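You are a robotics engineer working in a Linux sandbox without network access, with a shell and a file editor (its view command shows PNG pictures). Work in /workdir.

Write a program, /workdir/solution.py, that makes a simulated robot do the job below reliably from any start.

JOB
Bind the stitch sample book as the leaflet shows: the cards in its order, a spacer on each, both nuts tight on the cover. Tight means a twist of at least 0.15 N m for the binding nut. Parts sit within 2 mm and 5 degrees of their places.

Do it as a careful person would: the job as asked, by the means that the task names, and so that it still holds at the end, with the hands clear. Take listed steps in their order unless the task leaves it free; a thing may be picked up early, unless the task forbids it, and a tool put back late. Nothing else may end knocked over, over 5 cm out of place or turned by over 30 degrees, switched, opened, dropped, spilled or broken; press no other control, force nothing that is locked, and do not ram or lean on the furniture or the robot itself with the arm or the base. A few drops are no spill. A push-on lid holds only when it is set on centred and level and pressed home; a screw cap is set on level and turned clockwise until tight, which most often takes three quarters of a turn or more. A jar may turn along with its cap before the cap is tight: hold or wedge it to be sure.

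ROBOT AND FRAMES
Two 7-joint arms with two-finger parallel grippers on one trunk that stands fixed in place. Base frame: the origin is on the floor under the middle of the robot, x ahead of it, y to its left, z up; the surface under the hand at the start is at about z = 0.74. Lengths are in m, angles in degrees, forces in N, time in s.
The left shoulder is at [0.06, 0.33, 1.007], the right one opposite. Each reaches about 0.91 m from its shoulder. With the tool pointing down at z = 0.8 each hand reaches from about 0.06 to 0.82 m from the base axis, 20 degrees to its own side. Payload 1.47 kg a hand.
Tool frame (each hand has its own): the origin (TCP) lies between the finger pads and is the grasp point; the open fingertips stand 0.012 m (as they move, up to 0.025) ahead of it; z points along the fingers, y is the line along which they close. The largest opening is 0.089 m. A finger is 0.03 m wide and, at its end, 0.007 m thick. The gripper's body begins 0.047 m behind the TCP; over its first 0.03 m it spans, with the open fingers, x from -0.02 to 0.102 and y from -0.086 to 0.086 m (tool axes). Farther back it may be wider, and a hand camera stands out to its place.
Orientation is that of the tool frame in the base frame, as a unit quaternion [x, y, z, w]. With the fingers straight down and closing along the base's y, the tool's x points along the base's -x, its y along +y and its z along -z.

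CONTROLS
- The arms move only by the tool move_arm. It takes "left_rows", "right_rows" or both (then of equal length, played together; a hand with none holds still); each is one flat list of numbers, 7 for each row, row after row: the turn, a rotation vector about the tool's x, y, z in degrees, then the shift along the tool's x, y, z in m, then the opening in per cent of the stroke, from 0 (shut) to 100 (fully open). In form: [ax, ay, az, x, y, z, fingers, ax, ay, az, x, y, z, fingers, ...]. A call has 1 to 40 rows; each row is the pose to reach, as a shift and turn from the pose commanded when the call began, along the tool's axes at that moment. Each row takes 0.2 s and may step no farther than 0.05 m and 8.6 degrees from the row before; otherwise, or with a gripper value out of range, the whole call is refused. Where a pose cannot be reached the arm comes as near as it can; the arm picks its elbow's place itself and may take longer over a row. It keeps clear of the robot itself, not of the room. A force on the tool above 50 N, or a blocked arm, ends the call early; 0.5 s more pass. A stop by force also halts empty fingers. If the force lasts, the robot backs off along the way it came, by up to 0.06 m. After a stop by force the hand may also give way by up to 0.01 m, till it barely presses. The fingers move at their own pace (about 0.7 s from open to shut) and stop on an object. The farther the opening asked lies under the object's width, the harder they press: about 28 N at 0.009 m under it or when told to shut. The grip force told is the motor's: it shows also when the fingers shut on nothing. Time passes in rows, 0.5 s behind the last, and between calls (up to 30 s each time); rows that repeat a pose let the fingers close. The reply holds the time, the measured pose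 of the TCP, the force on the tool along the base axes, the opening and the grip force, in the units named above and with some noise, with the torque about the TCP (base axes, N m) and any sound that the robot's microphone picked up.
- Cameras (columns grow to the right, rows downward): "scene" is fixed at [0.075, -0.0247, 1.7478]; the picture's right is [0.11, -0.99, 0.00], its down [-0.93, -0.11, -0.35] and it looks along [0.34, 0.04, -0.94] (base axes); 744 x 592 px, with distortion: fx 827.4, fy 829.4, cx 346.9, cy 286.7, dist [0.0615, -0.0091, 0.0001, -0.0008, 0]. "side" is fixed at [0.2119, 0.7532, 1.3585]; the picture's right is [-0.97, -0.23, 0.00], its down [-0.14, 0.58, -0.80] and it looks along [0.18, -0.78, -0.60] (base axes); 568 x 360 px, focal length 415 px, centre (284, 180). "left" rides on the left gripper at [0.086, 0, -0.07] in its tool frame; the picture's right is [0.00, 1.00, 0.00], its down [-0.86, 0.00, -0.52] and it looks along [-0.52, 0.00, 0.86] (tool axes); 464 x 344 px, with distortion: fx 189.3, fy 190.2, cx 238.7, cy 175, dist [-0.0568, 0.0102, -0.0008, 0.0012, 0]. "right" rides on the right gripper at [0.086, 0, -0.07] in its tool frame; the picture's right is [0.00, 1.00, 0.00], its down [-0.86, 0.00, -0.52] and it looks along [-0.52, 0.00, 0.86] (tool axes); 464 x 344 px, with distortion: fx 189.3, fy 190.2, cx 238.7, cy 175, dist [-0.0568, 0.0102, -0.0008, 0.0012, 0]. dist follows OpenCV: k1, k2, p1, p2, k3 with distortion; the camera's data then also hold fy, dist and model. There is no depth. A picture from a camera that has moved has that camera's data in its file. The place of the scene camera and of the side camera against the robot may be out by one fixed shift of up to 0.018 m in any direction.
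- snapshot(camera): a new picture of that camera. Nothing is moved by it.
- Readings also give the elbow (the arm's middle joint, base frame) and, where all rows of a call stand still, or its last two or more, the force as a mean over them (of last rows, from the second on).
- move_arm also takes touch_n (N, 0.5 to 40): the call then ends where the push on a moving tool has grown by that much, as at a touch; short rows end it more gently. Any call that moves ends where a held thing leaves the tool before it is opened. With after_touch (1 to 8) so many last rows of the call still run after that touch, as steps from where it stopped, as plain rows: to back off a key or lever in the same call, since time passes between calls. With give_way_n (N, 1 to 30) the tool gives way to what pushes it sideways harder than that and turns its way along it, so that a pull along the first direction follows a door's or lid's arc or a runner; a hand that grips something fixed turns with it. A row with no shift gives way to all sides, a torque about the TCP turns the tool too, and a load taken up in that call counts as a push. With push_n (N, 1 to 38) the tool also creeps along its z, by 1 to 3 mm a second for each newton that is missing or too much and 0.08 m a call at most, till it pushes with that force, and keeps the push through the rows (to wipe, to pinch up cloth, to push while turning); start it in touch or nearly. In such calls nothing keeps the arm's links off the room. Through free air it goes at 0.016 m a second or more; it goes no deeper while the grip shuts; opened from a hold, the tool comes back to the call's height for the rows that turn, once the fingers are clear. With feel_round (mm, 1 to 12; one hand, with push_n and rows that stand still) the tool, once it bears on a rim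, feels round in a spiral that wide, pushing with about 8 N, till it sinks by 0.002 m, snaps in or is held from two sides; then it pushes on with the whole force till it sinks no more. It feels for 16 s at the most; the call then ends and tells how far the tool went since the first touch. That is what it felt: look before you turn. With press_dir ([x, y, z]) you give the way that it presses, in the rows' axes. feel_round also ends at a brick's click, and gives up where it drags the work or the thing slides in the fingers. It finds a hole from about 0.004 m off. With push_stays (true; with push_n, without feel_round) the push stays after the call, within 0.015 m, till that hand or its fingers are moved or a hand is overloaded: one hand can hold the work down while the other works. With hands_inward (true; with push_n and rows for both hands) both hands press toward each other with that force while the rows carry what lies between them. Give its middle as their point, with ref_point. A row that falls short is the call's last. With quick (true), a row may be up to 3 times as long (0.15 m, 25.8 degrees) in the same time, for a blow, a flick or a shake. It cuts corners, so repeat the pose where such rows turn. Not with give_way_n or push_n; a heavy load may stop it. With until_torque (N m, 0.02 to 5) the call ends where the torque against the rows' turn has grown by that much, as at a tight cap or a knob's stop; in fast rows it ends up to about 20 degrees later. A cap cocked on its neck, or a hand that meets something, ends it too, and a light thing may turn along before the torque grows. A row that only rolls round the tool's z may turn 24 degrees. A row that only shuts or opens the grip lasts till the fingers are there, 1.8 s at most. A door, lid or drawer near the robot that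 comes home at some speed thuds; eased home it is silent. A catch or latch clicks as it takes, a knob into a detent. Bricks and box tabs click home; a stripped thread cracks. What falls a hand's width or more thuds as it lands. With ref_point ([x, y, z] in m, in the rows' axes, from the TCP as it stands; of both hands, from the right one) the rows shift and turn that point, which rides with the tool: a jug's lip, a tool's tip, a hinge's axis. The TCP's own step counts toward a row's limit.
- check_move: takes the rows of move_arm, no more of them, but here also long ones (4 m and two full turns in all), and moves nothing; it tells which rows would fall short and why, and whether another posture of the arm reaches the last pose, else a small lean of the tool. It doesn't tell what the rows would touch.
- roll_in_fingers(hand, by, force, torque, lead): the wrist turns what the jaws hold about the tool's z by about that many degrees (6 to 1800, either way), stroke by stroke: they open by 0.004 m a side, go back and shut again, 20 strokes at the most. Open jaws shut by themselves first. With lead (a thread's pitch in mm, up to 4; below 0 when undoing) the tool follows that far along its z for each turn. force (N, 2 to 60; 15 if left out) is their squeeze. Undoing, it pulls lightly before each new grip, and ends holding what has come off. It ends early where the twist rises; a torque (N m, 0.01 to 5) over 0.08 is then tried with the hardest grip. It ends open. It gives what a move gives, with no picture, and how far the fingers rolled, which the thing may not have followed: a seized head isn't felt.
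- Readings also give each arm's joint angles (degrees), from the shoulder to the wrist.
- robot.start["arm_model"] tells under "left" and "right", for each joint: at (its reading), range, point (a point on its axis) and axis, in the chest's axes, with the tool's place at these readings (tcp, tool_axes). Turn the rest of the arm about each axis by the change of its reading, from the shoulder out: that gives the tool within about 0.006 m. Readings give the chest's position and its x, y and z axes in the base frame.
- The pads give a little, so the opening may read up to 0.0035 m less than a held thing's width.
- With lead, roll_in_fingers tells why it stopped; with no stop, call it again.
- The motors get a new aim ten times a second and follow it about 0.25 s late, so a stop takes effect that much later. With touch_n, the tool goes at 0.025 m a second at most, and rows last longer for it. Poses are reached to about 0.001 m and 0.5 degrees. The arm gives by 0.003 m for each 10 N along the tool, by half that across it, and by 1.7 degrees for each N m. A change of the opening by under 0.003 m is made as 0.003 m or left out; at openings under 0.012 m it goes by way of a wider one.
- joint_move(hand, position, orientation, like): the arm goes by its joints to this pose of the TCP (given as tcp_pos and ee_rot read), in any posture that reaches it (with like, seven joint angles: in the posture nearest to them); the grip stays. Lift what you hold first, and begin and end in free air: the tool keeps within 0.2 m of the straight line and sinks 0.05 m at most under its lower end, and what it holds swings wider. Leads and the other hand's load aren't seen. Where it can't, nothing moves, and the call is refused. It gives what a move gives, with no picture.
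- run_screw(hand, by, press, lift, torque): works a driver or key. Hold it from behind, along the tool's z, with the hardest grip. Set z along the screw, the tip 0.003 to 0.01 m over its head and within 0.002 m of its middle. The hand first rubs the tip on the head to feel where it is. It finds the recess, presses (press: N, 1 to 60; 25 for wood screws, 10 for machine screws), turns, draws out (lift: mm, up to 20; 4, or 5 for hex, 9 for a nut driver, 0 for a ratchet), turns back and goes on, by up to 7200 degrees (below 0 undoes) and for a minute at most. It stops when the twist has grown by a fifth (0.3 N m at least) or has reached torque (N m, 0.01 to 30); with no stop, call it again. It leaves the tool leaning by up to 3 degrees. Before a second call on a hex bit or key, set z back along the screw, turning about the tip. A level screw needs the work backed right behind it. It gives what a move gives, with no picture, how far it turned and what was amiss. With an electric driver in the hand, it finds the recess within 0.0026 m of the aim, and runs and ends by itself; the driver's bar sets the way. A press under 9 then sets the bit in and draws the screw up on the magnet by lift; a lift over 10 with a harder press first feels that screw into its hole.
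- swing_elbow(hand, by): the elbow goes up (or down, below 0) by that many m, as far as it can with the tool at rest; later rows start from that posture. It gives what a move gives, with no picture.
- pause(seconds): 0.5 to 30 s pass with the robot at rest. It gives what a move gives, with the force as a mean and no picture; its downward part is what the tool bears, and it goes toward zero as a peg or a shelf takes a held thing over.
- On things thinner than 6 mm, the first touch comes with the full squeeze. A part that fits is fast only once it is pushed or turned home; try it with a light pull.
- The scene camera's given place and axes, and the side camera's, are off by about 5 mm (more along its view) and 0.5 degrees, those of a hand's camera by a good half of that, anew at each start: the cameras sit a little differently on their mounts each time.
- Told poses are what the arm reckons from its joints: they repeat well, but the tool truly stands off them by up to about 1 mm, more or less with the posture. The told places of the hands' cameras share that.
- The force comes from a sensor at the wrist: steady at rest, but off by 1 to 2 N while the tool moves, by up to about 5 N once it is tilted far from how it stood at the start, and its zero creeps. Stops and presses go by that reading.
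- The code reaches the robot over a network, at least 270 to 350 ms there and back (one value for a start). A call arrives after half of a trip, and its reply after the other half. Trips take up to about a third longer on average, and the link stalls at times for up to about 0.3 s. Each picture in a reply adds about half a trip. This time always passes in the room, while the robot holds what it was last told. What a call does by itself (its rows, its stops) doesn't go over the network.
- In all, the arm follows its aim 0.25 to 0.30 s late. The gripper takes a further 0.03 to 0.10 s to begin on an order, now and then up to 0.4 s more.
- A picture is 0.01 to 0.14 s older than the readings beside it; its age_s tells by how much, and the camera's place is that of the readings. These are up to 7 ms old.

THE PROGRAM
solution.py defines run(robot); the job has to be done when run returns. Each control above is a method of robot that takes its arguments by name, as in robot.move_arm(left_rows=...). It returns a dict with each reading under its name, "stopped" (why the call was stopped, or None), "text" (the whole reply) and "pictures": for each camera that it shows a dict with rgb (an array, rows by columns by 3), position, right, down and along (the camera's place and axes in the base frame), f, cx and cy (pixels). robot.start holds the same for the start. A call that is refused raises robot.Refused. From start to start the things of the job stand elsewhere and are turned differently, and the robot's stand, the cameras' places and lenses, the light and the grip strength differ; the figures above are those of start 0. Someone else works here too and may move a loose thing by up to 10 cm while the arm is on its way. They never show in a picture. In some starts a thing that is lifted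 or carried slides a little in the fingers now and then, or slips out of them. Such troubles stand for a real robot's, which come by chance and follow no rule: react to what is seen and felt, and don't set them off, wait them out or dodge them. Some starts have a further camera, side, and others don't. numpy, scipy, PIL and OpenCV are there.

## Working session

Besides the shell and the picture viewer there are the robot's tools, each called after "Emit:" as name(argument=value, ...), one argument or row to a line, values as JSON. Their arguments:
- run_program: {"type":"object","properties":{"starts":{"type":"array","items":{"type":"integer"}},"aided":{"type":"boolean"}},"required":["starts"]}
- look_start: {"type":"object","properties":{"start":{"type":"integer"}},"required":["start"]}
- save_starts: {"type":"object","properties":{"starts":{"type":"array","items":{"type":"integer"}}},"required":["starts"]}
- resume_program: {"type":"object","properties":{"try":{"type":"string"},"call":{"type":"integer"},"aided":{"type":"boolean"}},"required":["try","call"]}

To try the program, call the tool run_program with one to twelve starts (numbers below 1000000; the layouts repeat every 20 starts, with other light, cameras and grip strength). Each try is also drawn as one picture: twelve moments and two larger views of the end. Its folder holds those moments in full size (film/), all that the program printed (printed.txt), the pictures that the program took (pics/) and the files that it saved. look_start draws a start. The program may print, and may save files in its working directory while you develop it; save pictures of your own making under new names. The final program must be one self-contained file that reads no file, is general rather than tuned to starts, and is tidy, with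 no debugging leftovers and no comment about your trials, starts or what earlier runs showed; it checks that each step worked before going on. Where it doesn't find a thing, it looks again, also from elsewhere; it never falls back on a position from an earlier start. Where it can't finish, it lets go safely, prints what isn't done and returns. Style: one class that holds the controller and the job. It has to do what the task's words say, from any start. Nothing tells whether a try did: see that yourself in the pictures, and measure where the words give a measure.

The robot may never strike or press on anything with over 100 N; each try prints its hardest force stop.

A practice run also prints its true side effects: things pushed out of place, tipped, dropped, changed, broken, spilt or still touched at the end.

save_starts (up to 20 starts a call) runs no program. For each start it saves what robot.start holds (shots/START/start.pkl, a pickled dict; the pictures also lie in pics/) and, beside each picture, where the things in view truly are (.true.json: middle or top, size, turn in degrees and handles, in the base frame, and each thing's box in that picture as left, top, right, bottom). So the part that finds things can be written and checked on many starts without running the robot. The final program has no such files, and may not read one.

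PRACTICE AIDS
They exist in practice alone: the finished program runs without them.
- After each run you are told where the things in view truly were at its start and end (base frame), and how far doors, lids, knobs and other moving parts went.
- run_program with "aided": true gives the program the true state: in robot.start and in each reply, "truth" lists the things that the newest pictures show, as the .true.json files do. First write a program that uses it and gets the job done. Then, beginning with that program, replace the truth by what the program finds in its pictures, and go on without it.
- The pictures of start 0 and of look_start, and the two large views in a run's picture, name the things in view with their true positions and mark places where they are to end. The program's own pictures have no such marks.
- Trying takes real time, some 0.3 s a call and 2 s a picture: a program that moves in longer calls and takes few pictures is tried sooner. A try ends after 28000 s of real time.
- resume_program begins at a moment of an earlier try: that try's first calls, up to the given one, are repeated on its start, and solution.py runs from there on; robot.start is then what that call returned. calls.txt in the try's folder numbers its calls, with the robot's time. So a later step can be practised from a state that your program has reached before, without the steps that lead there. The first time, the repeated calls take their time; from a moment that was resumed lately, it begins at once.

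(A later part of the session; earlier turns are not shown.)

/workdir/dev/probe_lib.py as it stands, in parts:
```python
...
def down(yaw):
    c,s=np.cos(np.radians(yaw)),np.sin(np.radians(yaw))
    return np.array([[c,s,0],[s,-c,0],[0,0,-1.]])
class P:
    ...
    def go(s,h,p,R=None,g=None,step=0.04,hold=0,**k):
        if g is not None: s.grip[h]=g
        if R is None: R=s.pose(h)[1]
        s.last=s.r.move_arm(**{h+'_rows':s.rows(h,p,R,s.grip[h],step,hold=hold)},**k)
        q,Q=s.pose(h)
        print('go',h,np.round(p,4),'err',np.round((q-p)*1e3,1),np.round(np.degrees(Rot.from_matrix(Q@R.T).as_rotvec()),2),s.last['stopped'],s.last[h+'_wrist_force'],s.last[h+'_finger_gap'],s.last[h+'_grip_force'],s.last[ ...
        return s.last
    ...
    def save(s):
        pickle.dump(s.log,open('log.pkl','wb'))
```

View /workdir/v/a.png

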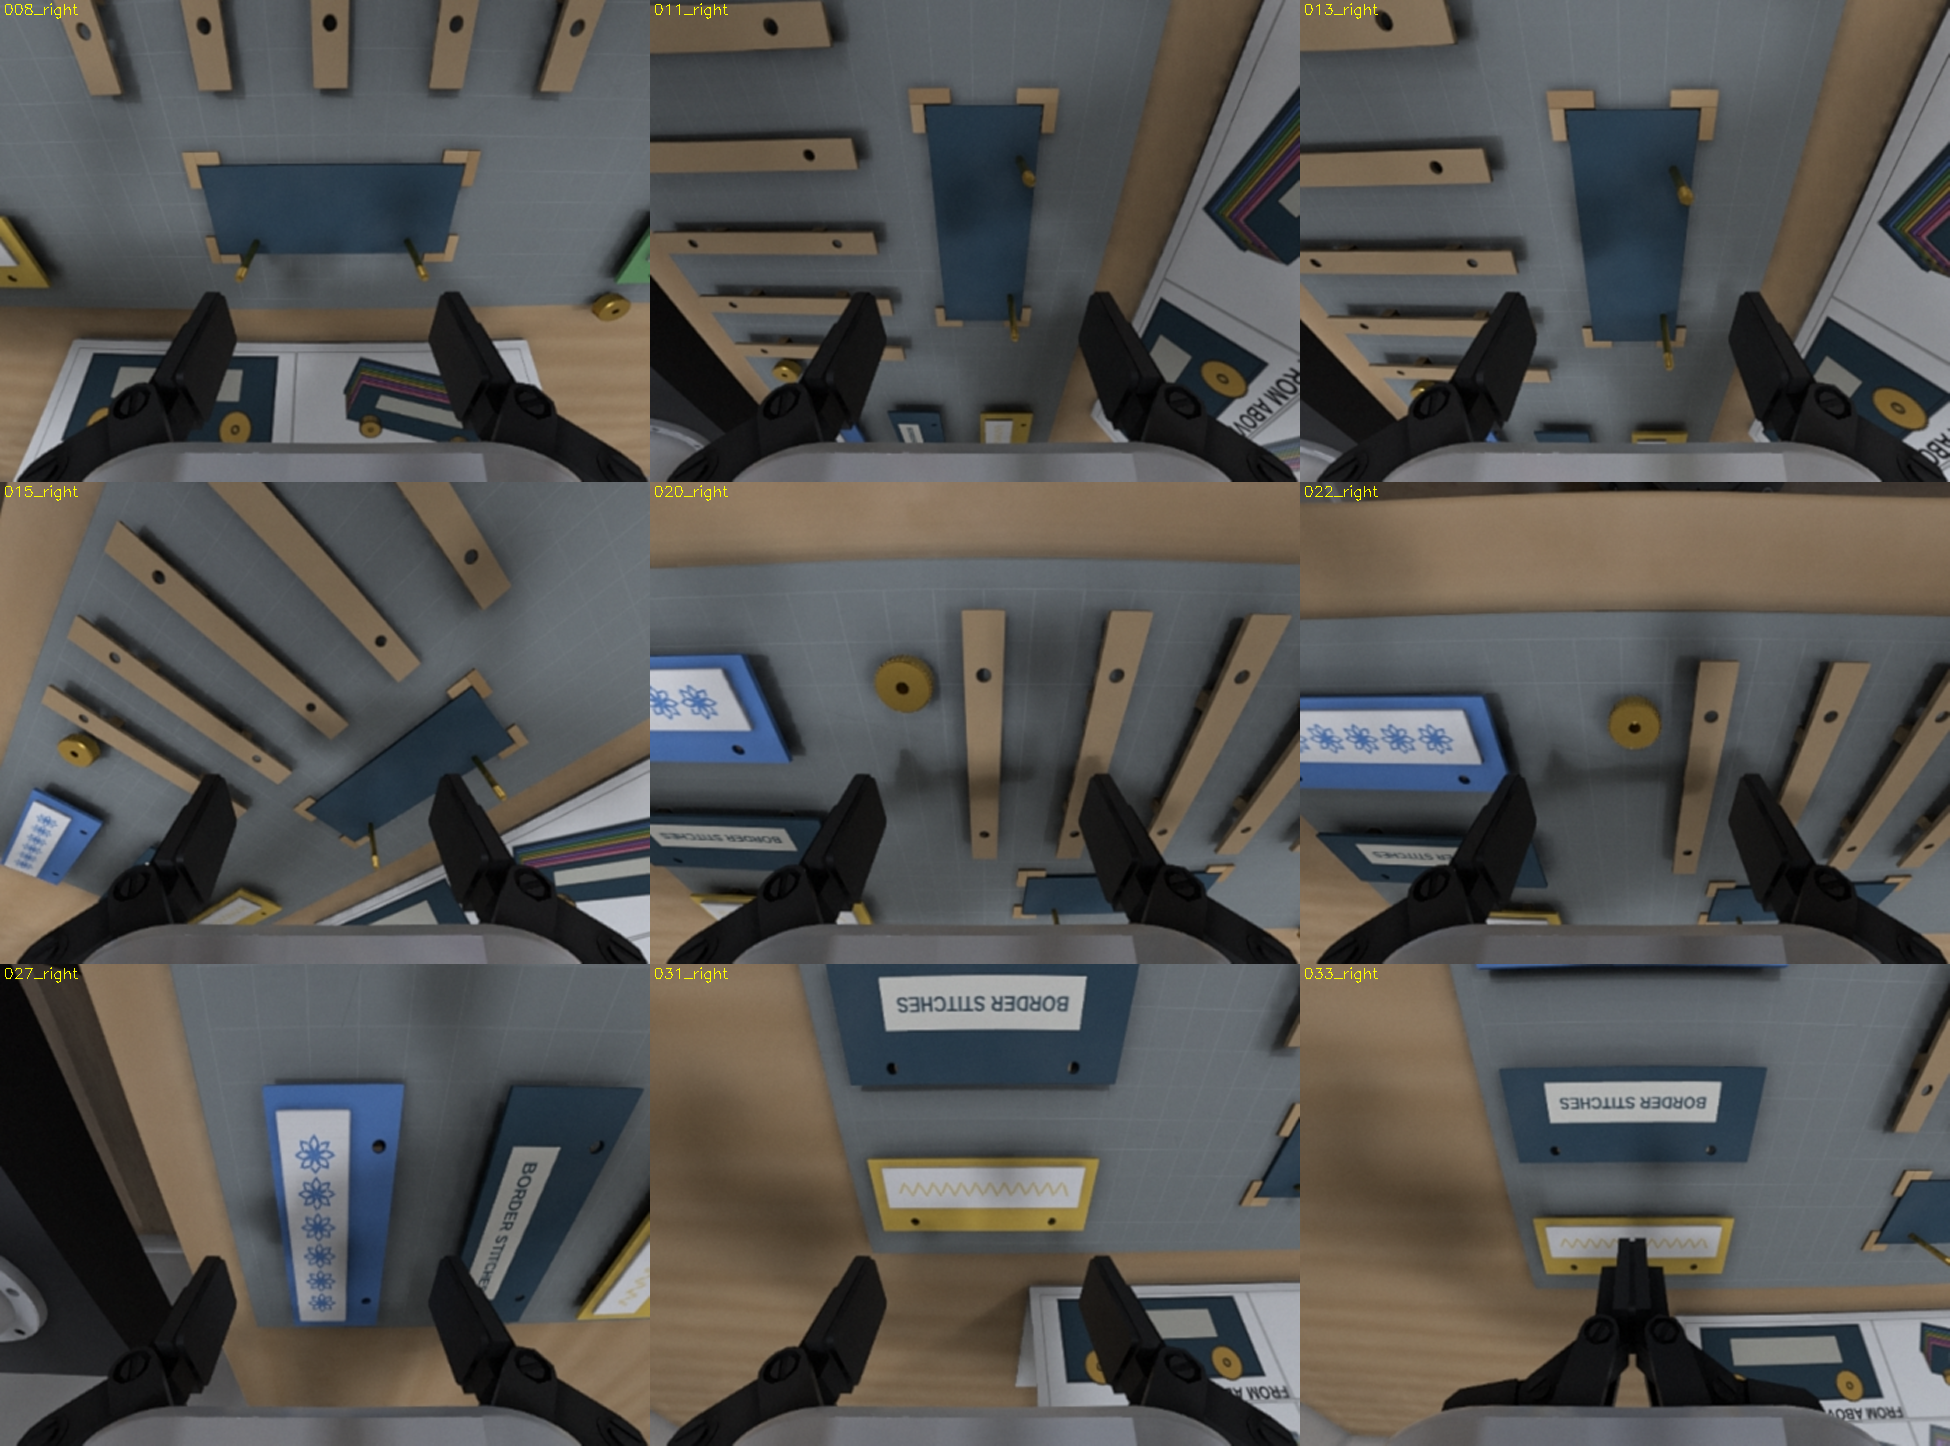

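```bash
cd /workdir; cat > dev/crop.py <<'E'
import sys,cv2,numpy as np
# usage: crop.py out cols scale half file:x:y ...
out,cols,sc,h=sys.argv[1],int(sys.argv[2]),float(sys.argv[3]),int(sys.argv[4])
ims=[]
for a in sys.argv[5:]:
    f,x,y=a.split(':');x=int(x);y=int(y)
    im=cv2.copyMakeBorder(cv2.imread(f),h,h,h,h,0)[y:y+2*h,x:x+2*h]
    im=(255*(im/255.)**0.7).astype(np.uint8)
    im=cv2.resize(im,None,fx=sc,fy=sc,interpolation=cv2.INTER_CUBIC)
    cv2.putText(im,a.split('/')[-1],(3,14),0,0.45,(0,255,255),1); ims.append(im)
while len(ims)%cols: ims.append(np.zeros_like(ims[0]))
cv2.imwrite(out,np.vstack([np.hstack(ims[j:j+cols]) for j in range(0,len(ims),cols)]))
E
cd runs/002_start0/pics; python3 /workdir/dev/crop.py /workdir/v/a.png 4 7 28 008_right.png:177:187 013_right.png:272:135 013_right.png:262:243 015_right.png:348:212 020_right.png:181:143 015_right.png:57:190 008_right.png:436:219 027_right.png:265:130
```

```text
(no output)
```

View /workdir/v/a.png

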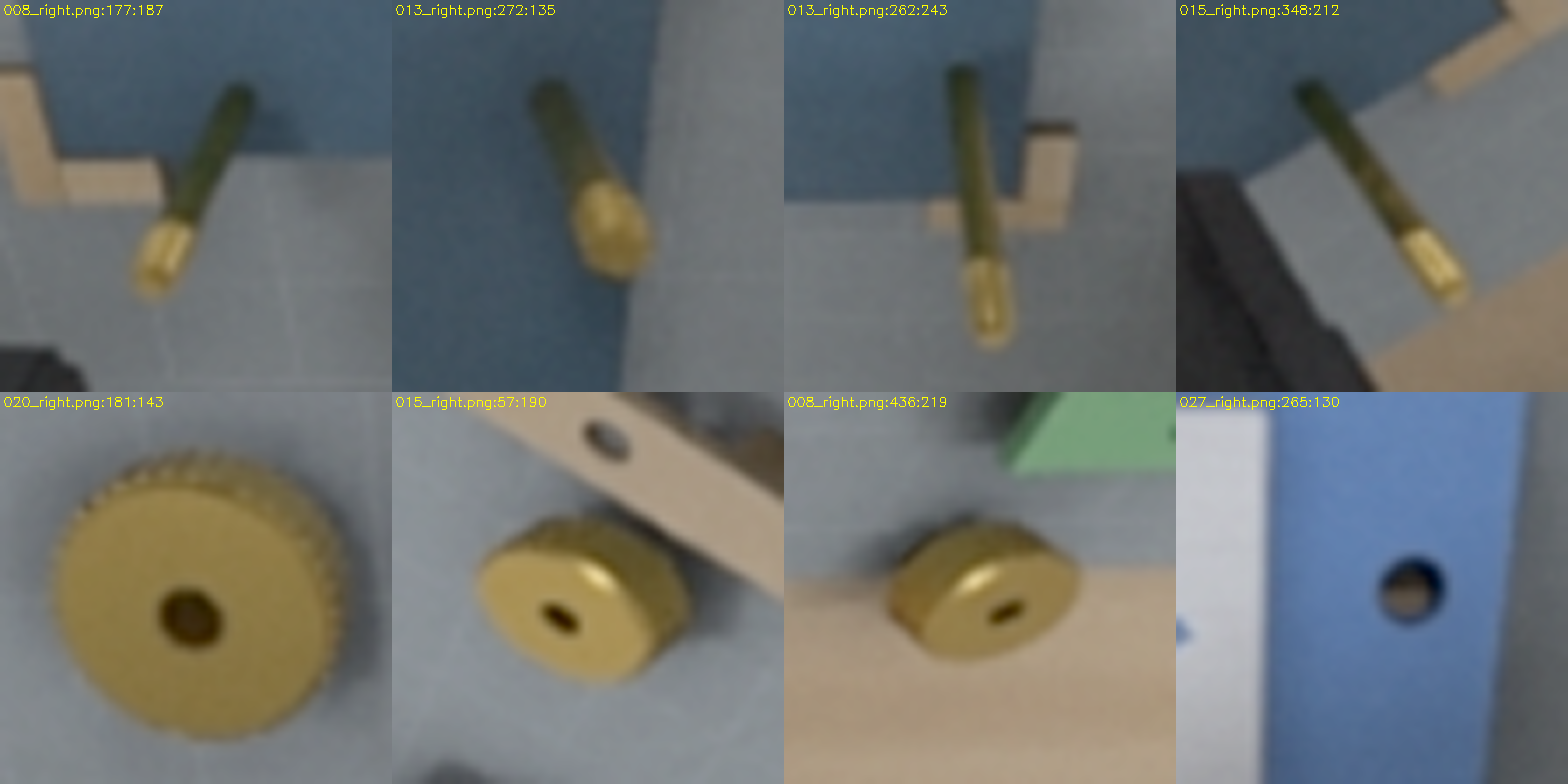

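```bash
cd /workdir; cat > dev/vis.py <<'E'
import numpy as np, cv2, json, pickle
from scipy.spatial.transform import Rotation as Rot
def frame(R=np.eye(3),p=(0,0,0)):
    T=np.eye(4);T[:3,:3]=R;T[:3,3]=p;return T
def twist(v): return frame(Rot.from_rotvec(v[3:6]).as_matrix(),v[:3])
def rz(d): return Rot.from_euler('z',d,degrees=True).as_matrix()
def app(T,P): return np.asarray(P)@T[:3,:3].T+T[:3,3]
def view(pic):
    R=Rot.from_matrix(np.column_stack([pic['right'],pic['down'],pic['along']])).as_matrix()
    return dict(rgb=np.asarray(pic['rgb'],np.float32),T=frame(R,pic['position']),f=np.array([pic['f'],pic.get('fy',pic['f'])]),c=np.array([pic['cx'],pic['cy']]),dist=np.array(pic.get('dist',[0]*5),float))
def load(path):
    d=json.load(open(path[:-4]+'.json')); d['rgb']=cv2.imread(path)[...,::-1]; return view(d)
def proj(v,P,T=None):
    T=v['T'] if T is None else T
    Q=(np.asarray(P)-T[:3,3])@T[:3,:3]
    z=np.maximum(Q[...,2],1e-3);x=Q[...,0]/z;y=Q[...,1]/z
    k1,k2,p1,p2,k3=v['dist'];r=x*x+y*y;g=1+r*(k1+r*(k2+r*k3))
    return np.stack([x*g+2*p1*x*y+p2*(r+2*x*x),y*g+p1*(r+2*y*y)+2*p2*x*y],-1)*v['f']+v['c']
def sample(im,uv):
    sh=uv.shape[:-1];m=uv.reshape(sh[0],-1,2).astype(np.float32)
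    return cv2.remap(im,m,None,cv2.INTER_CUBIC,borderMode=cv2.BORDER_REPLICATE).reshape(*sh,-1)
def seek(v,P,Tn,reach,T=None):
    uv=proj(v,P,T);t=proj(v,P+1e-4*Tn,T)-uv;t/=np.linalg.norm(t,axis=1,keepdims=True)+1e-12
    n=np.column_stack([-t[:,1],t[:,0]])
    s=np.arange(-reach-1,reach+1.01,0.25)
    g=uv[:,None,None]+s[None,:,None,None]*n[:,None,None]+np.array([-.7,0,.7])[None,None,:,None]*t[:,None,None]
    pr=sample(v['rgb'],g).mean(2)
    gr=np.linalg.norm(pr[:,4:]-pr[:,:-4],axis=2);s=s[2:-2]
    pk=(gr[:,1:-1]>=gr[:,2:])&(gr[:,1:-1]>gr[:,:-2])
    sc=gr[:,1:-1]*pk*np.exp(-.5*(s[1:-1]/reach)**2)
    k=sc.argmax(1)+1;i=np.arange(len(P))
    a,b,c=gr[i,k-1],gr[i,k],gr[i,k+1]
    off=s[k]+0.25*np.clip(0.5*(a-c)/np.minimum(a-2*b+c,-1e-6),-1,1)
    H,W=v['rgb'].shape[:2]
    ok=(sc.max(1)>4)&(uv[:,0]>4)&(uv[:,0]<W-5)&(uv[:,1]>4)&(uv[:,1]<H-5)
    return uv+off[:,None]*n,n,ok,b
def line(a,b,step=0.003,margin=0.002):
    a=np.array(a,float);b=np.array(b,float);L=np.linalg.norm(b-a);t=(b-a)/L
    s=np.linspace(margin,L-margin,max(2,int(L/step)));return a+s[:,None]*t,np.tile(t,(len(s),1))
def circle(c,r,n=16):
    a=np.arange(n)*2*np.pi/n;u=np.column_stack([np.cos(a),np.sin(a),0*a]);return np.array(c)+r*u,np.column_stack([-u[:,1],u[:,0],0*a])
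def rect(x0,x1,y0,y1,z):
    c=[(x0,y0,z),(x1,y0,z),(x1,y1,z),(x0,y1,z)];return [line(c[i],c[(i+1)%4]) for i in range(4)]
def ortho(v,T,xr,yr,res,Tc=None):
    xs=np.arange(xr[0],xr[1],res);ys=np.arange(yr[1],yr[0],-res)
    X,Y=np.meshgrid(xs,ys);P=app(T,np.stack([X,Y,0*X],-1))
    return sample(v['rgb'],proj(v,P,Tc))
E
cat > dev/ba0.py <<'E'
import sys;sys.path.insert(0,'dev')
from vis import *
from scipy.optimize import least_squares
log=pickle.load(open('runs/002_start0/log.pkl','rb'))
V={t:view(r['pictures'][c]) for t,c,r in log if c=='right'}
print([ (t['name'],t['centre'],t['yaw']) for t in log[1][2]['truth']][:3], log[1][2]['truth'][0])
bx,by=0.448,0.01
objs=[]
for k in range(5): objs.append((frame(rz(0),(bx-0.068,by-0.11+0.055*k,0.758)),rect(-.075,.075,-.008,.008,0)))
for dx in(-.1,0,.1):
    for dy in (-.285,.285): objs.append((frame(rz(-90),(bx+dx,by+dy,0.758)),rect(-.075,.075,-.028,.028,0)))
objs.append((frame(rz(-90),(bx+.075,by,0.749)),rect(-.077,.077,-.03,.03,0)))
PP=[];TT=[]
for T,L in objs:
    for p,t in L: PP.append(app(T,p));TT.append(t@T[:3,:3].T)
PP=np.vstack(PP);TT=np.vstack(TT);NN=np.column_stack([TT[:,1],-TT[:,0],0*TT[:,0]])
tags=[t for t in V if t not in('a','closed')]
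x=np.zeros(6+3+4+6*len(tags))
def cam(x,i):
    v=dict(V[tags[i]]);v['f']=v['f']*(1+x[9:11]*INTR);v['c']=v['c']+x[11:13]*100*INTR
    e=x[13+6*i:19+6*i]
    T=v['T']@twist(x[:6]);T=frame(Rot.from_rotvec(e[3:]).as_matrix()@T[:3,:3],T[:3,3]+e[:3]-x[6:9]);return v,T
for INTR,reach in ((0,7),(0,5),(0,3),(0,2),(0,1.5),(1,1.5),(1,1.5)):
    obs=[]
    for i,t in enumerate(tags):
        v,T=cam(x,i)
        uv=proj(v,PP,T);Q=(PP-T[:3,3])@T[:3,:3]
        m=(Q[:,2]>0.03)&(np.linalg.norm(Q,axis=1)<0.25)&(uv[:,1]<305)&((uv[:,1]<200)|(abs(uv[:,0]-238)<55))&(((T[:3,3]-PP)*NN).sum(1)<0.0)
        q,n,ok,b=seek(v,PP[m],TT[m],reach,T);obs.append((PP[m][ok],q[ok],n[ok]))
    def res(x):
        r=[]
        for i,(P,q,n) in enumerate(obs):
            v,T=cam(x,i);r.append(((proj(v,P,T)-q)*n).sum(1))
        e=x[13:].reshape(-1,6)
        return np.concatenate(r+[e[:,:3].ravel()/0.0005,e[:,3:].ravel()/0.002,x[:3]/0.005,x[6:9]/0.001,x[9:13]/0.1])
    s=least_squares(res,x,loss='cauchy',f_scale=max(0.3,reach/4),x_scale=0.001,max_nfev=12);x=s.x
    r=res(x);print(reach,len(r),np.median(abs(r)),np.round(x[:3]*1e3,2),np.round(np.degrees(x[3:6]),2),np.round(x[6:9]*1e3,2),np.round(x[9:11],4),np.round(x[11:13]*100,2))
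for i,t in enumerate(tags): e=x[13+6*i:19+6*i];print(t,len(obs[i][0]),np.round(e[:3]*1e3,2),np.round(np.degrees(e[3:]),2))
out={}
for i,t in enumerate(tags):
    v,T=cam(x,i);v['T']=T;out[t]=v
pickle.dump(out,open('dev/cal0.pkl','wb'))
E
python3 dev/ba0.py
```

```text
[('sample card', [0.348, -0.275, 0.758], -90.0), ('spacer strip', [0.38, 0.12, 0.756], 0.0), ('sample card', [0.548, 0.295, 0.758], -90.0)] {'name': 'sample card', 'centre': [0.348, -0.275, 0.758], 'size': [0.15, 0.056, 0.006], 'yaw': -90.0, 'tilt': 0, 'foot_top_z': [0.755, 0.761]}
7 1993 0.12568392029984654 [ 0.83  1.04 -0.06] [ 0.08 -0.08  0.05] [ 0.88 -0.76 -0.01] [ 0. -0.] [-0.  0.]
5 2003 0.10725487494745066 [ 1.44  0.47 -0.38] [ 0.05 -0.03  0.07] [ 0.25 -0.05 -0.02] [-0.  0.] [-0.  0.]
3 2003 0.10049228455441082 [ 1.55  0.32 -0.53] [-0.   -0.01  0.09] [ 0.27  0.09 -0.02] [0. 0.] [ 0. -0.]
2 1997 0.10043968103500299 [ 1.6  0.2 -0.6] [-0.02  0.01  0.1 ] [ 0.2   0.17 -0.02] [0. 0.] [0. 0.]
1.5 1991 0.09749891226135951 [ 1.62  0.18 -0.61] [-0.02  0.01  0.11] [ 0.19  0.19 -0.02] [-0. -0.] [ 0. -0.]
1.5 1988 0.09529483781410947 [ 1.16  0.16 -0.98] [ 0.09 -0.08  0.15] [ 0.25  0.25 -0.02] [0.003  0.0021] [-0.89 -0.58]
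1.5 1988 0.09373386573984914 [ 1.18  0.16 -0.99] [ 0.08 -0.08  0.15] [ 0.25  0.27 -0.02] [0.003  0.0022] [-0.9  -0.55]
book1 107 [ 0.01 -0.1   0.07] [-0.01 -0.   -0.01]
book2 153 [ 0.93 -0.27 -0.52] [-0.    0.48  0.02]
book3 200 [ 0.02  0.04 -1.01] [-0.01  0.23 -0.  ]
book4 197 [-0.06 -0.03 -1.03] [0.   0.29 0.01]
sp0 303 [ 0.15 -0.13 -0.22] [-0.    0.17  0.01]
sp1 253 [-0.1  -0.09  0.21] [ 0.01  0.01 -0.03]
sp2 172 [-0.03  0.13  0.02] [ 0.01  0.01 -0.03]
nut1 68 [-0.05  0.31 -0.04] [0.01 0.02 0.01]
card1 150 [14.17  9.13 13.68] [-0.01  5.4   0.01]
card2 140 [ 5.32 10.84  9.88] [-0.03  3.75 -0.  ]
card3 169 [-9.13  0.22  0.36] [ 0.01 -1.83  0.01]
```

```bash
cd /workdir; cat > dev/o1.py <<'E'
import sys;sys.path.insert(0,'dev')
from vis import *
log=pickle.load(open('runs/002_start0/log.pkl','rb'))
V={t:view(r['pictures'][c]) for t,c,r in log if c=='right'}
X=twist(np.array([1.6e-3,.2e-3,-.6e-3,0,0,.0018]))
bx,by=0.448,0.01
ims=[]
def o(tag,T,yr=(-.036,.036)):
    v=V[tag];im=ortho(v,T,(-.085,.085),yr,0.0002,v['T']@X)
    im=(255*(np.clip(im,0,255)/255)**.7).astype(np.uint8)[...,::-1].copy()
    for x in np.arange(-80,81,10): 
        for y in np.arange(-30,31,10): cv2.circle(im,(int((x+85)*5),int((36-y)*5)),1,(0,0,255),-1)
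    cv2.putText(im,tag,(3,14),0,0.5,(0,255,255),1);ims.append(im)
o('card2',frame(rz(-90),(bx-.1,by-.285,0.758)))
o('card2',frame(rz(-90),(bx-.1,by-.285,0.761)))
o('card3',frame(rz(-90),(bx,by-.285,0.758)))
o('sp2',frame(rz(0),(bx-.068,by-.11,0.758)))
o('book2',frame(rz(-90),(bx+.075,by,0.749)))
o('book4',frame(rz(-90),(bx+.075,by,0.749)))
cv2.imwrite('v/a.png',np.vstack([np.hstack(ims[j:j+2]) for j in range(0,6,2)]))
E
python3 dev/o1.py
```

```text
(no output)
```

View /workdir/v/a.png

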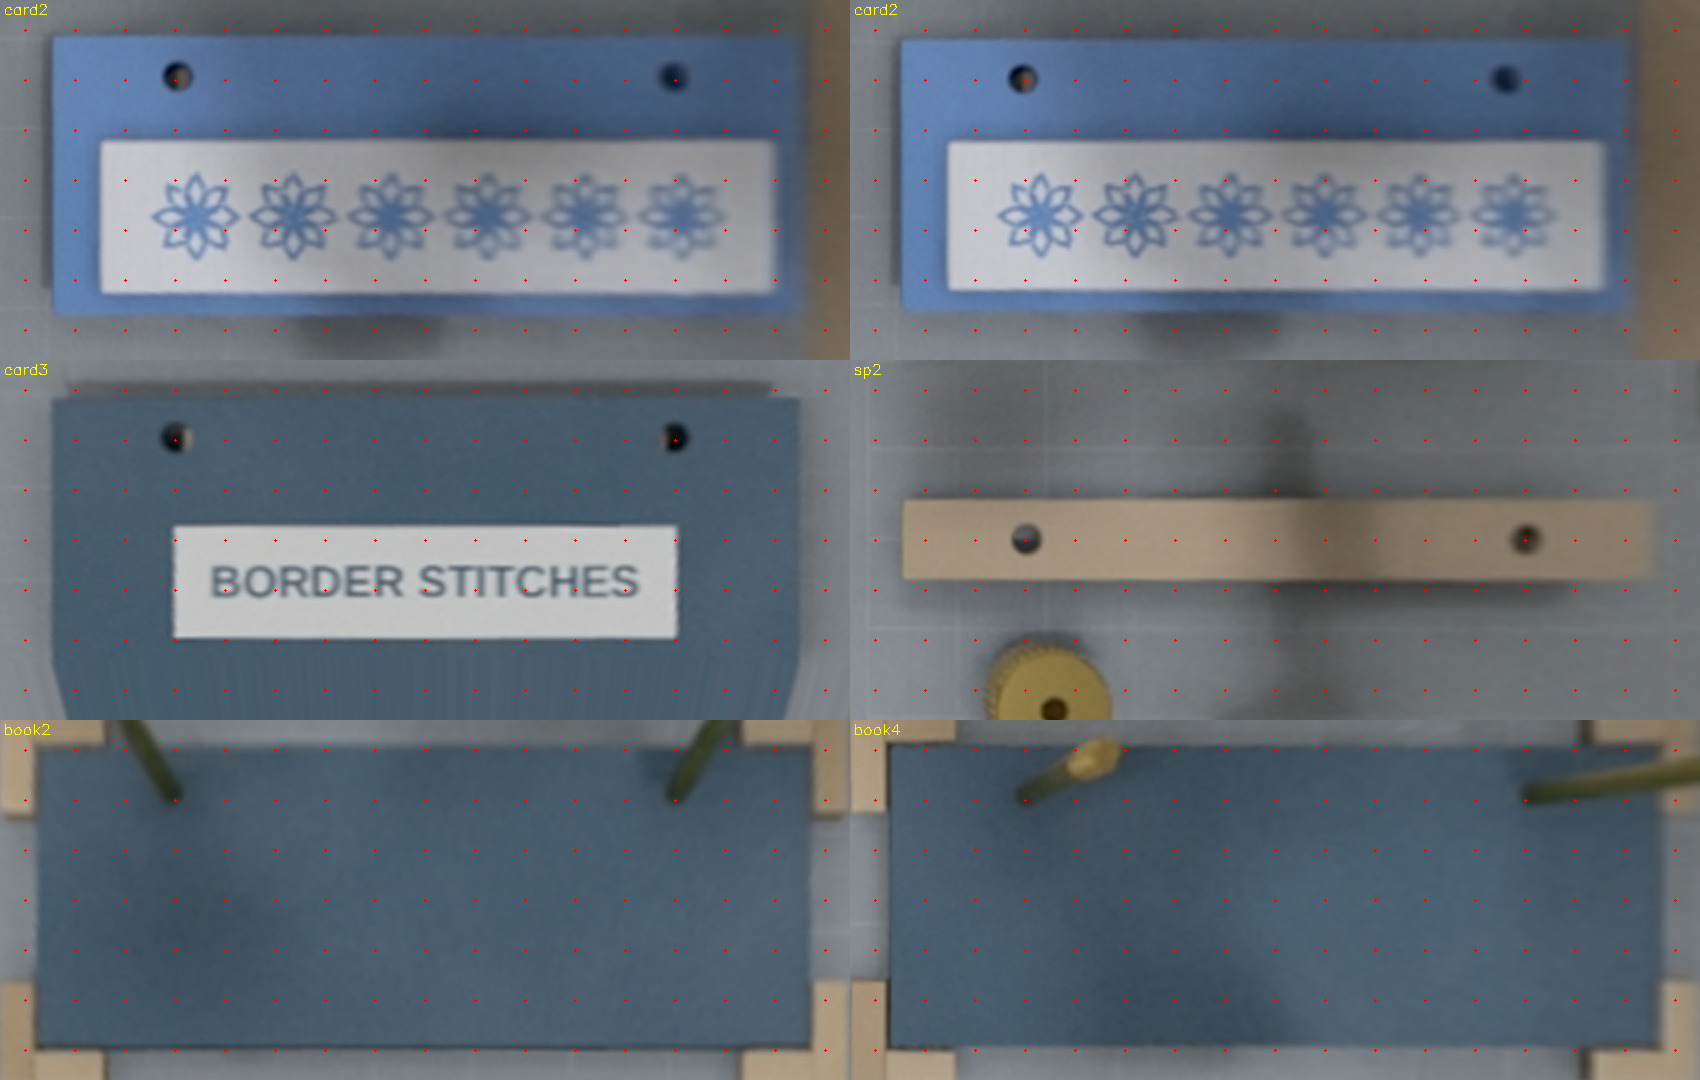

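```bash
cd /workdir; cat dev/probe_lib.py > solution.py; cat >> solution.py <<'E'
def run(robot):
    s=P(robot)
    def show(tag,h='right'):
        r=s.last;print(tag,r[h+'_tcp_pos'],r[h+'_ee_rot'],r[h+'_wrist_force'],r[h+'_ft_torque'],r[h+'_finger_gap'],r[h+'_grip_force'],r['clock'],r['stopped'])
    s.go('left',[0.35,0.40,1.05],down(180+30))
    p=[0.45,-0.16,0.85]
    s.go('right',p,down(180))
    for i in range(2):
        s.last=robot.pause(seconds=1.0);show('pause')
    for i in range(4): s.go('right',p,down(180))
    print('small steps')
    for d in (0.0002,0.0002,0.0002,-0.0002,-0.0002,0.0005,-0.0005,0.001,-0.001):
        s.last=robot.move_arm(right_rows=[0,0,0,d,0,0,100]);show(str(d))
    for a in (0.1,0.1,-0.1,-0.1,0.3,-0.3):
        s.last=robot.move_arm(right_rows=[0,0,a,0,0,0,100]);show('rot'+str(a))
    print('descent in steps')
    for i in range(4):
        s.last=robot.move_arm(right_rows=[0,0,0,0,0,0.01,100]);show('down')
    for g in (100,80,70,62,45,35,27,18,0):
        s.go('right',[0.45,-0.16,0.78],down(90),g=g,hold=4)
        r=s.go('right',[0.45,-0.16,0.752],down(90),step=0.002,touch_n=2)
        if g==100: print(r['text'])
        show('touch %d'%g)
        s.last=robot.pause(seconds=1.0);show('pause')
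    s.go('right',[0.45,-0.16,0.80],down(90),g=100,hold=3)
    s.save()
E
```

```text
(no output)
```

Emit:
run_program(
  starts=[0],
)

```text
start 0: the program ran to its end; ended at 92 s after 55 calls; force stops 0; side effects: none; picture: runs/003_start0/film.png
truly, at the start (base frame, m): sample card middle [0.348, -0.275, 0.758], turned -90.0 degrees; spacer strip middle [0.38, 0.12, 0.756], turned 0.0 degrees; sample card middle [0.548, 0.295, 0.758], turned -90.0 degrees; spacer strip middle [0.38, 0.065, 0.756], turned 0.0 degrees; sample card middle [0.548, -0.275, 0.758], turned -90.0 degrees; spacer strip middle [0.38, 0.01, 0.756], turned 0.0 degrees; sample card middle [0.348, 0.295, 0.758], turned -90.0 degrees; spacer strip middle [0.38, -0.045, 0.756], turned 0.0 degrees; sample card middle [0.448, 0.295, 0.758], turned -90.0 degrees; spacer strip middle [0.38, -0.1, 0.756], turned 0.0 degrees; front cover middle [0.448, -0.275, 0.756], turned -90.0 degrees; binding nut middle [0.604, 0.235, 0.752], turned -105.0 degrees; binding nut middle [0.335, -0.134, 0.752], turned -99.0 degrees; book parts board middle [0.448, 0.01, 0.747], turned -90.0 degrees; sample book leaflet middle [0.747, -0.022, 0.873], turned -90.0 degrees; back cover middle [0.523, 0.01, 0.768], turned -90.0 degrees
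truly, at the end (base frame, m): sample card middle [0.348, -0.275, 0.758], turned -90.0 degrees; spacer strip middle [0.38, 0.12, 0.756], turned 0.0 degrees; sample card middle [0.548, 0.295, 0.758], turned -90.0 degrees; spacer strip middle [0.38, 0.065, 0.756], turned 0.0 degrees; sample card middle [0.548, -0.275, 0.758], turned -90.0 degrees; spacer strip middle [0.38, 0.01, 0.756], turned 0.0 degrees; sample card middle [0.348, 0.295, 0.758], turned -90.0 degrees; spacer strip middle [0.38, -0.045, 0.756], turned 0.0 degrees; sample card middle [0.448, 0.295, 0.758], turned -90.0 degrees; spacer strip middle [0.38, -0.1, 0.756], turned 0.0 degrees; front cover middle [0.448, -0.275, 0.756], turned -90.0 degrees; binding nut middle [0.604, 0.235, 0.752], turned -105.0 degrees; binding nut middle [0.335, -0.134, 0.752], turned -99.0 degrees; book parts board middle [0.448, 0.01, 0.747], turned -90.0 degrees; back cover middle [0.523, 0.01, 0.768], turned -90.0 degrees; sample book leaflet middle [0.747, -0.022, 0.873], turned -90.0 degrees
ht hand): the force on the tool changed by as much as was asked; the commanded pose now lies on the row's line, as far along as the tool got [-0.2, -0.3, 1.0] 0.0237 0.0 [-34.6, 23.8, 55.8, 136.5, -35.6, 34.9, -40.9] 77.1 []
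touch 27 [0.4498, -0.1607, 0.7717] [0.706, 0.708, 0.0, 0.0] [-0.2, -0.3, 1.0] [0.02, -0.03, 0.01] 0.0237 0.0 77.1 stopped in row 6 (right hand): the force on the tool changed by as much as was asked; the commanded pose now lies on the row's line, as far along as the tool got
pause [0.4498, -0.1607, 0.7717] [0.706, 0.708, 0.0, 0.0] [-0.3, -0.2, 0.5] [0.03, -0.04, 0.01] 0.0237 0.1 79.0 None
go right [ 0.45 -0.16  0.78] err [-0.2  0.5 -0.4] [ 0.08 -0.08 -0.16] None [-0.1, -0.2, 0.1] 0.0156 0.0 [-35.9, 22.5, 57.6, 136.7, -33.8, 35.5, -41.7] 80.8 []
go right [ 0.45  -0.16   0.752] err [ 0.2  0.6 19.8] [ 0.08 -0.08 -0.08] stopped in row 6 (right hand): the force on the tool changed by as much as was asked; the commanded pose now lies on the row's line, as far along as the tool got [-0.2, 0.0, 0.7] 0.016 0.0 [-34.2, 23.7, 55.5, 136.4, -35.6, 34.8, -40.5] 82.9 []
touch 18 [0.4502, -0.1594, 0.7718] [0.708, 0.707, 0.001, 0.0] [-0.2, 0.0, 0.7] [0.0, -0.03, 0.01] 0.016 0.0 82.9 stopped in row 6 (right hand): the force on the tool changed by as much as was asked; the commanded pose now lies on the row's line, as far along as the tool got
pause [0.4502, -0.1594, 0.7718] [0.708, 0.706, 0.001, 0.0] [-0.1, 0.2, 0.5] [0.01, -0.01, 0.01] 0.0156 0.0 84.7 None
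go right [ 0.45 -0.16  0.78] err [-0.5 -0.3  0.1] [0.   0.32 0.16] None [-0.1, -0.1, -0.1] 0.0 22.3 [-36.1, 22.6, 57.7, 136.4, -33.3, 36.0, -42.5] 86.6 []
go right [ 0.45  -0.16   0.752] err [ 0.4 -0.4 19.2] [0.   0.32 0.16] stopped in row 7 (right hand): the force on the tool changed by as much as was asked; the commanded pose now lies on the row's line, as far along as the tool got [0.0, 0.0, 0.6] 0.0 22.4 [-34.1, 24.1, 55.3, 136.1, -35.4, 35.2, -41.1] 88.8 []
touch 0 [0.4504, -0.1604, 0.7712] [0.706, 0.708, -0.002, -0.002] [0.0, 0.0, 0.6] [0.01, 0.0, 0.0] 0.0 22.4 88.8 stopped in row 7 (right hand): the force on the tool changed by as much as was asked; the commanded pose now lies on the row's line, as far along as the tool got
pause [0.4504, -0.1605, 0.7712] [0.706, 0.708, -0.001, -0.002] [0.2, 0.1, 0.3] [0.02, 0.03, 0.01] 0.0 22.9 90.6 None
go right [ 0.45 -0.16  0.8 ] err [-0.5  0.5 -0.6] [-0.24 -0.41  0.16] None [0.1, 0.0, 0.2] 0.0888 0.0 [-39.5, 18.8, 62.2, 136.9, -28.8, 37.3, -45.2] 92.3 []
```

```bash
cd /workdir; cut -c1-170 $(ls -d runs/* | tail -1)/printed.txt | grep -v '^left_\|chest'
```

```text
go left [0.35 0.4  1.05] err [ 0.7 -0.4  0.5] [-0.03  0.11 -0.09] None [-0.3, -0.3, -0.2] 0.0888 0.1 [21.1, -40.1, -24.7, 134.1, -15.6, 83.6, -146.6] 3.0 []
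go right [ 0.45 -0.16  0.85] err [-0.6 -0.6 -0.2] [-0.11 -0.11  0.  ] None [-0.2, 0.0, 0.0] 0.0888 0.1 [-61.2, 34.6, 88.5, 133.2, -44.0, 55.0, -124.1] 5.0 []
pause [0.4497, -0.1604, 0.8501] [-0.001, 1.0, 0.0, 0.001] [-0.2, 0.0, -0.4] [0.01, -0.04, 0.0] 0.0888 0.1 6.9 None
pause [0.4496, -0.1604, 0.8501] [-0.001, 1.0, 0.0, 0.001] [0.0, 0.0, -0.4] [0.01, -0.01, 0.01] 0.0888 0.1 8.7 None
go right [ 0.45 -0.16  0.85] err [0.3 0.9 0.1] [-0.   -0.11  0.11] None [-0.5, 0.1, -0.3] 0.0888 0.0 [-60.8, 34.7, 88.3, 132.9, -44.0, 55.0, -124.2] 9.8 []
go right [ 0.45 -0.16  0.85] err [ 0.3 -0.2  0.2] [ 0.    0.23 -0.23] None [0.3, -0.1, -0.3] 0.0888 0.1 [-60.9, 34.7, 88.2, 132.8, -43.7, 55.2, -124.2] 10.8 []
go right [ 0.45 -0.16  0.85] err [-0.5  0.5  0.1] [ 0.    0.11 -0.23] None [0.1, 0.0, 0.0] 0.0888 0.0 [-61.0, 34.7, 88.4, 133.0, -43.8, 55.1, -124.0] 12.0 []
go right [ 0.45 -0.16  0.85] err [-0.4 -0.7 -1. ] [-0.   -0.11  0.11] None [0.0, 0.0, -0.3] 0.0888 0.1 [-61.3, 34.7, 88.4, 133.3, -44.2, 54.8, -124.2] 13.1 []
small steps
0.0002 [0.4497, -0.1606, 0.8492] [-0.001, 1.0, 0.0, 0.001] [-0.1, 0.2, -0.2] [-0.03, -0.02, 0.01] 0.0888 0.0 14.1 None
0.0002 [0.4497, -0.1606, 0.8492] [-0.001, 1.0, 0.0, 0.001] [-0.3, 0.0, -0.2] [0.01, -0.04, 0.01] 0.0888 0.3 15.2 None
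0.0002 [0.4497, -0.1606, 0.8492] [-0.001, 1.0, 0.0, 0.001] [-0.2, 0.1, -0.3] [-0.01, -0.04, 0.01] 0.0888 0.1 16.3 None
-0.0002 [0.4497, -0.1606, 0.8492] [-0.001, 1.0, 0.0, 0.001] [-0.1, 0.0, -0.1] [0.01, -0.02, 0.01] 0.0888 0.0 17.4 None
-0.0002 [0.4497, -0.1606, 0.8492] [-0.001, 1.0, 0.0, 0.001] [-0.1, 0.2, -0.2] [-0.02, -0.02, 0.01] 0.0888 0.0 18.4 None
0.0005 [0.4497, -0.1606, 0.8492] [-0.001, 1.0, 0.0, 0.001] [-0.2, 0.2, -0.2] [-0.03, -0.04, 0.01] 0.0888 0.0 19.5 None
-0.0005 [0.4497, -0.1606, 0.8492] [-0.001, 1.0, 0.0, 0.001] [-0.1, 0.0, -0.1] [0.01, -0.01, 0.01] 0.0888 0.0 20.6 None
0.001 [0.4489, -0.1608, 0.8488] [0.0, 1.0, 0.0, 0.001] [-0.2, -0.1, -0.3] [0.01, -0.03, 0.02] 0.0888 0.0 21.6 None
-0.001 [0.4497, -0.1608, 0.8489] [-0.001, 1.0, 0.0, 0.001] [0.0, 0.0, -0.1] [0.01, 0.01, 0.01] 0.0888 0.0 22.7 None
rot0.1 [0.4497, -0.1608, 0.8489] [-0.001, 1.0, 0.0, 0.001] [0.0, 0.1, -0.3] [0.0, 0.0, 0.01] 0.0888 0.0 23.8 None
rot0.1 [0.4497, -0.1608, 0.8489] [-0.001, 1.0, 0.0, 0.001] [-0.2, 0.2, -0.2] [-0.02, -0.03, 0.01] 0.0888 0.1 24.9 None
rot-0.1 [0.4497, -0.1608, 0.8489] [-0.001, 1.0, 0.0, 0.001] [0.0, 0.2, 0.0] [-0.02, 0.0, 0.01] 0.0888 0.0 26.0 None
rot-0.1 [0.4497, -0.1608, 0.8489] [-0.001, 1.0, 0.0, 0.001] [-0.1, 0.0, -0.2] [0.0, -0.01, 0.01] 0.0888 0.0 27.1 None
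rot0.3 [0.4497, -0.1608, 0.8489] [-0.001, 1.0, 0.0, 0.001] [-0.2, 0.1, -0.2] [-0.01, -0.03, 0.01] 0.0888 0.1 28.2 None
rot-0.3 [0.4497, -0.1608, 0.8489] [-0.001, 1.0, 0.0, 0.001] [-0.1, -0.2, -0.1] [0.03, -0.01, 0.01] 0.0888 0.1 29.2 None
descent in steps
down [0.4498, -0.1604, 0.8398] [-0.001, 1.0, 0.0, 0.001] [0.1, 0.0, -0.2] [0.01, 0.01, 0.01] 0.0888 0.1 30.3 None
down [0.4497, -0.1607, 0.8295] [-0.001, 1.0, 0.0, 0.001] [-0.2, 0.2, -0.1] [-0.02, -0.04, 0.01] 0.0888 0.0 31.4 None
down [0.4497, -0.1604, 0.8193] [0.0, 1.0, 0.0, 0.0] [-0.2, -0.1, -0.5] [0.02, -0.03, 0.01] 0.0888 0.0 32.4 None
down [0.4499, -0.16, 0.8095] [-0.001, 1.0, 0.0, 0.001] [-0.3, -0.2, -0.1] [0.02, -0.04, 0.01] 0.0888 0.1 33.5 None
go right [ 0.45 -0.16  0.78] err [ 0.4 -0.5  0.7] [0.   0.   0.08] None [-0.2, -0.2, 0.1] 0.0888 0.1 [-37.4, 23.4, 59.0, 136.3, -35.0, 36.4, -41.3] 37.6 []
go right [ 0.45  -0.16   0.752] err [ 0.1 -0.2  6.9] [-0.   -0.16  0.  ] stopped in row 13 (right hand): the force on the tool changed by as much as was asked; the comman
clock: 41.0
right_tcp_pos: [0.4501, -0.1602, 0.7589]
right_ee_rot: [0.707, 0.707, 0.001, 0.001]
right_wrist_force: [-0.1, -0.5, -0.2]
right_ft_torque: [0.08, -0.03, 0.01]
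right_finger_gap: 0.0888
right_grip_force: 0.1
right_joint angles: [-33.0, 26.4, 53.7, 136.0, -39.7, 34.1, -37.9]
right_elbow: [0.216, -0.3809, 1.256]
right joints allow a turn about the tool's z of: [240.0, -150.0]
stopped in row 13 (right hand): the force on the tool changed by as much as was asked; the commanded pose now lies on the row's line, as far along as the tool got
touch 100 [0.4501, -0.1602, 0.7589] [0.707, 0.707, 0.001, 0.001] [-0.1, -0.5, -0.2] [0.08, -0.03, 0.01] 0.0888 0.1 41.0 stopped in row 13 (right hand): the force on the t
pause [0.4501, -0.1603, 0.7589] [0.707, 0.708, 0.0, 0.0] [-0.3, -0.4, -0.2] [0.06, -0.05, 0.01] 0.0888 0.0 42.8 None
go right [ 0.45 -0.16  0.78] err [-0.1 -0.5  0.4] [0.   0.   0.08] None [-0.1, -0.1, -0.4] 0.0709 0.1 [-37.1, 23.1, 58.7, 136.4, -34.6, 36.2, -41.5] 44.7 []
go right [ 0.45  -0.16   0.752] err [-0.3  0.2 13. ] [0.   0.   0.08] stopped in row 10 (right hand): the force on the tool changed by as much as was asked; the commanded
touch 80 [0.4497, -0.1598, 0.765] [0.707, 0.708, 0.0, 0.0] [-0.1, -0.2, 0.2] [0.02, 0.0, 0.01] 0.0709 0.0 47.5 stopped in row 10 (right hand): the force on the tool chang
pause [0.4497, -0.1598, 0.7651] [0.707, 0.708, 0.0, 0.0] [-0.3, -0.3, 0.6] [0.04, 0.0, 0.01] 0.0709 0.1 49.4 None
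go right [ 0.45 -0.16  0.78] err [ 0.3  0.2 -0.4] [0.   0.   0.08] None [-0.2, -0.1, 0.0] 0.062 0.0 [-36.6, 23.1, 58.3, 136.4, -34.6, 36.1, -41.4] 51.2 []
go right [ 0.45  -0.16   0.752] err [ 0.2  0.2 15.3] [ 0.    0.   -0.32] stopped in row 9 (right hand): the force on the tool changed by as much as was asked; the command
touch 70 [0.4502, -0.1598, 0.7673] [0.709, 0.705, 0.0, 0.0] [-0.3, -0.1, 0.7] [0.01, -0.03, 0.01] 0.062 0.1 53.8 stopped in row 9 (right hand): the force on the tool chan
pause [0.4502, -0.1598, 0.7674] [0.709, 0.705, 0.0, 0.0] [-0.3, 0.1, 0.5] [0.02, -0.02, 0.02] 0.062 0.1 55.6 None
go right [ 0.45 -0.16  0.78] err [-0.1  0.2 -0.7] [0.   0.   0.16] None [-0.1, 0.0, 0.0] 0.0549 0.0 [-36.5, 23.0, 58.1, 136.5, -34.4, 35.9, -41.7] 57.5 []
go right [ 0.45  -0.16   0.752] err [-0.3  0.  16.7] [0.   0.   0.16] stopped in row 8 (right hand): the force on the tool changed by as much as was asked; the commanded 
touch 62 [0.4497, -0.16, 0.7687] [0.706, 0.708, 0.0, 0.0] [-0.1, -0.1, 0.4] [0.04, -0.01, 0.02] 0.0549 0.0 59.8 stopped in row 8 (right hand): the force on the tool chang
pause [0.4498, -0.1602, 0.7687] [0.706, 0.708, 0.0, 0.0] [0.1, -0.1, 0.3] [0.07, 0.01, 0.03] 0.0549 0.1 61.6 None
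go right [ 0.45 -0.16  0.78] err [-0.1 -0.1 -0.2] [ 0.    0.   -0.32] None [-0.1, -0.1, 0.1] 0.04 0.0 [-36.4, 22.8, 58.0, 136.5, -34.0, 35.9, -41.5] 63.5 []
go right [ 0.45  -0.16   0.752] err [-0.3 -0.5 18.8] [ 0.    0.   -0.32] stopped in row 7 (right hand): the force on the tool changed by as much as was asked; the command
touch 45 [0.4497, -0.1605, 0.7708] [0.709, 0.705, 0.0, 0.0] [-0.4, -0.2, 0.6] [-0.02, -0.02, 0.01] 0.04 0.1 65.6 stopped in row 7 (right hand): the force on the tool chan
pause [0.4497, -0.1605, 0.7708] [0.709, 0.705, 0.0, 0.0] [-0.3, -0.2, 0.3] [-0.01, -0.02, 0.01] 0.04 0.1 67.4 None
go right [ 0.45 -0.16  0.78] err [-0.3  0.4 -0.4] [0.   0.   0.16] None [-0.2, 0.0, 0.0] 0.0308 0.1 [-36.2, 22.8, 57.9, 136.5, -34.0, 35.8, -41.9] 69.3 []
go right [ 0.45  -0.16   0.752] err [ 0.4  0.6 19.4] [0.   0.   0.16] stopped in row 6 (right hand): the force on the tool changed by as much as was asked; the commanded 
touch 35 [0.4504, -0.1594, 0.7714] [0.706, 0.708, 0.0, 0.0] [-0.1, -0.3, 0.4] [0.02, -0.02, 0.01] 0.0308 0.0 71.3 stopped in row 6 (right hand): the force on the tool cha
pause [0.4504, -0.1594, 0.7714] [0.706, 0.708, 0.0, 0.0] [-0.1, -0.1, 0.3] [0.01, -0.02, 0.01] 0.0308 0.0 73.2 None
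go right [ 0.45 -0.16  0.78] err [-0.3  0.2 -0.2] [0.   0.   0.16] None [-0.3, -0.2, 0.0] 0.0241 0.0 [-36.2, 22.6, 57.9, 136.6, -33.8, 35.8, -42.1] 75.1 []
go right [ 0.45  -0.16   0.752] err [-0.2 -0.7 19.7] [0.   0.   0.16] stopped in row 6 (right hand): the force on the tool changed by as much as was asked; the commanded 
touch 27 [0.4498, -0.1607, 0.7717] [0.706, 0.708, 0.0, 0.0] [-0.2, -0.3, 1.0] [0.02, -0.03, 0.01] 0.0237 0.0 77.1 stopped in row 6 (right hand): the force on the tool cha
pause [0.4498, -0.1607, 0.7717] [0.706, 0.708, 0.0, 0.0] [-0.3, -0.2, 0.5] [0.03, -0.04, 0.01] 0.0237 0.1 79.0 None
go right [ 0.45 -0.16  0.78] err [-0.2  0.5 -0.4] [ 0.08 -0.08 -0.16] None [-0.1, -0.2, 0.1] 0.0156 0.0 [-35.9, 22.5, 57.6, 136.7, -33.8, 35.5, -41.7] 80.8 []
go right [ 0.45  -0.16   0.752] err [ 0.2  0.6 19.8] [ 0.08 -0.08 -0.08] stopped in row 6 (right hand): the force on the tool changed by as much as was asked; the command
touch 18 [0.4502, -0.1594, 0.7718] [0.708, 0.707, 0.001, 0.0] [-0.2, 0.0, 0.7] [0.0, -0.03, 0.01] 0.016 0.0 82.9 stopped in row 6 (right hand): the force on the tool chan
pause [0.4502, -0.1594, 0.7718] [0.708, 0.706, 0.001, 0.0] [-0.1, 0.2, 0.5] [0.01, -0.01, 0.01] 0.0156 0.0 84.7 None
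go right [ 0.45 -0.16  0.78] err [-0.5 -0.3  0.1] [0.   0.32 0.16] None [-0.1, -0.1, -0.1] 0.0 22.3 [-36.1, 22.6, 57.7, 136.4, -33.3, 36.0, -42.5] 86.6 []
go right [ 0.45  -0.16   0.752] err [ 0.4 -0.4 19.2] [0.   0.32 0.16] stopped in row 7 (right hand): the force on the tool changed by as much as was asked; the commanded 
touch 0 [0.4504, -0.1604, 0.7712] [0.706, 0.708, -0.002, -0.002] [0.0, 0.0, 0.6] [0.01, 0.0, 0.0] 0.0 22.4 88.8 stopped in row 7 (right hand): the force on the tool chang
pause [0.4504, -0.1605, 0.7712] [0.706, 0.708, -0.001, -0.002] [0.2, 0.1, 0.3] [0.02, 0.03, 0.01] 0.0 22.9 90.6 None
go right [ 0.45 -0.16  0.8 ] err [-0.5  0.5 -0.6] [-0.24 -0.41  0.16] None [0.1, 0.0, 0.2] 0.0888 0.0 [-39.5, 18.8, 62.2, 136.9, -28.8, 37.3, -45.2] 92.3 []
```

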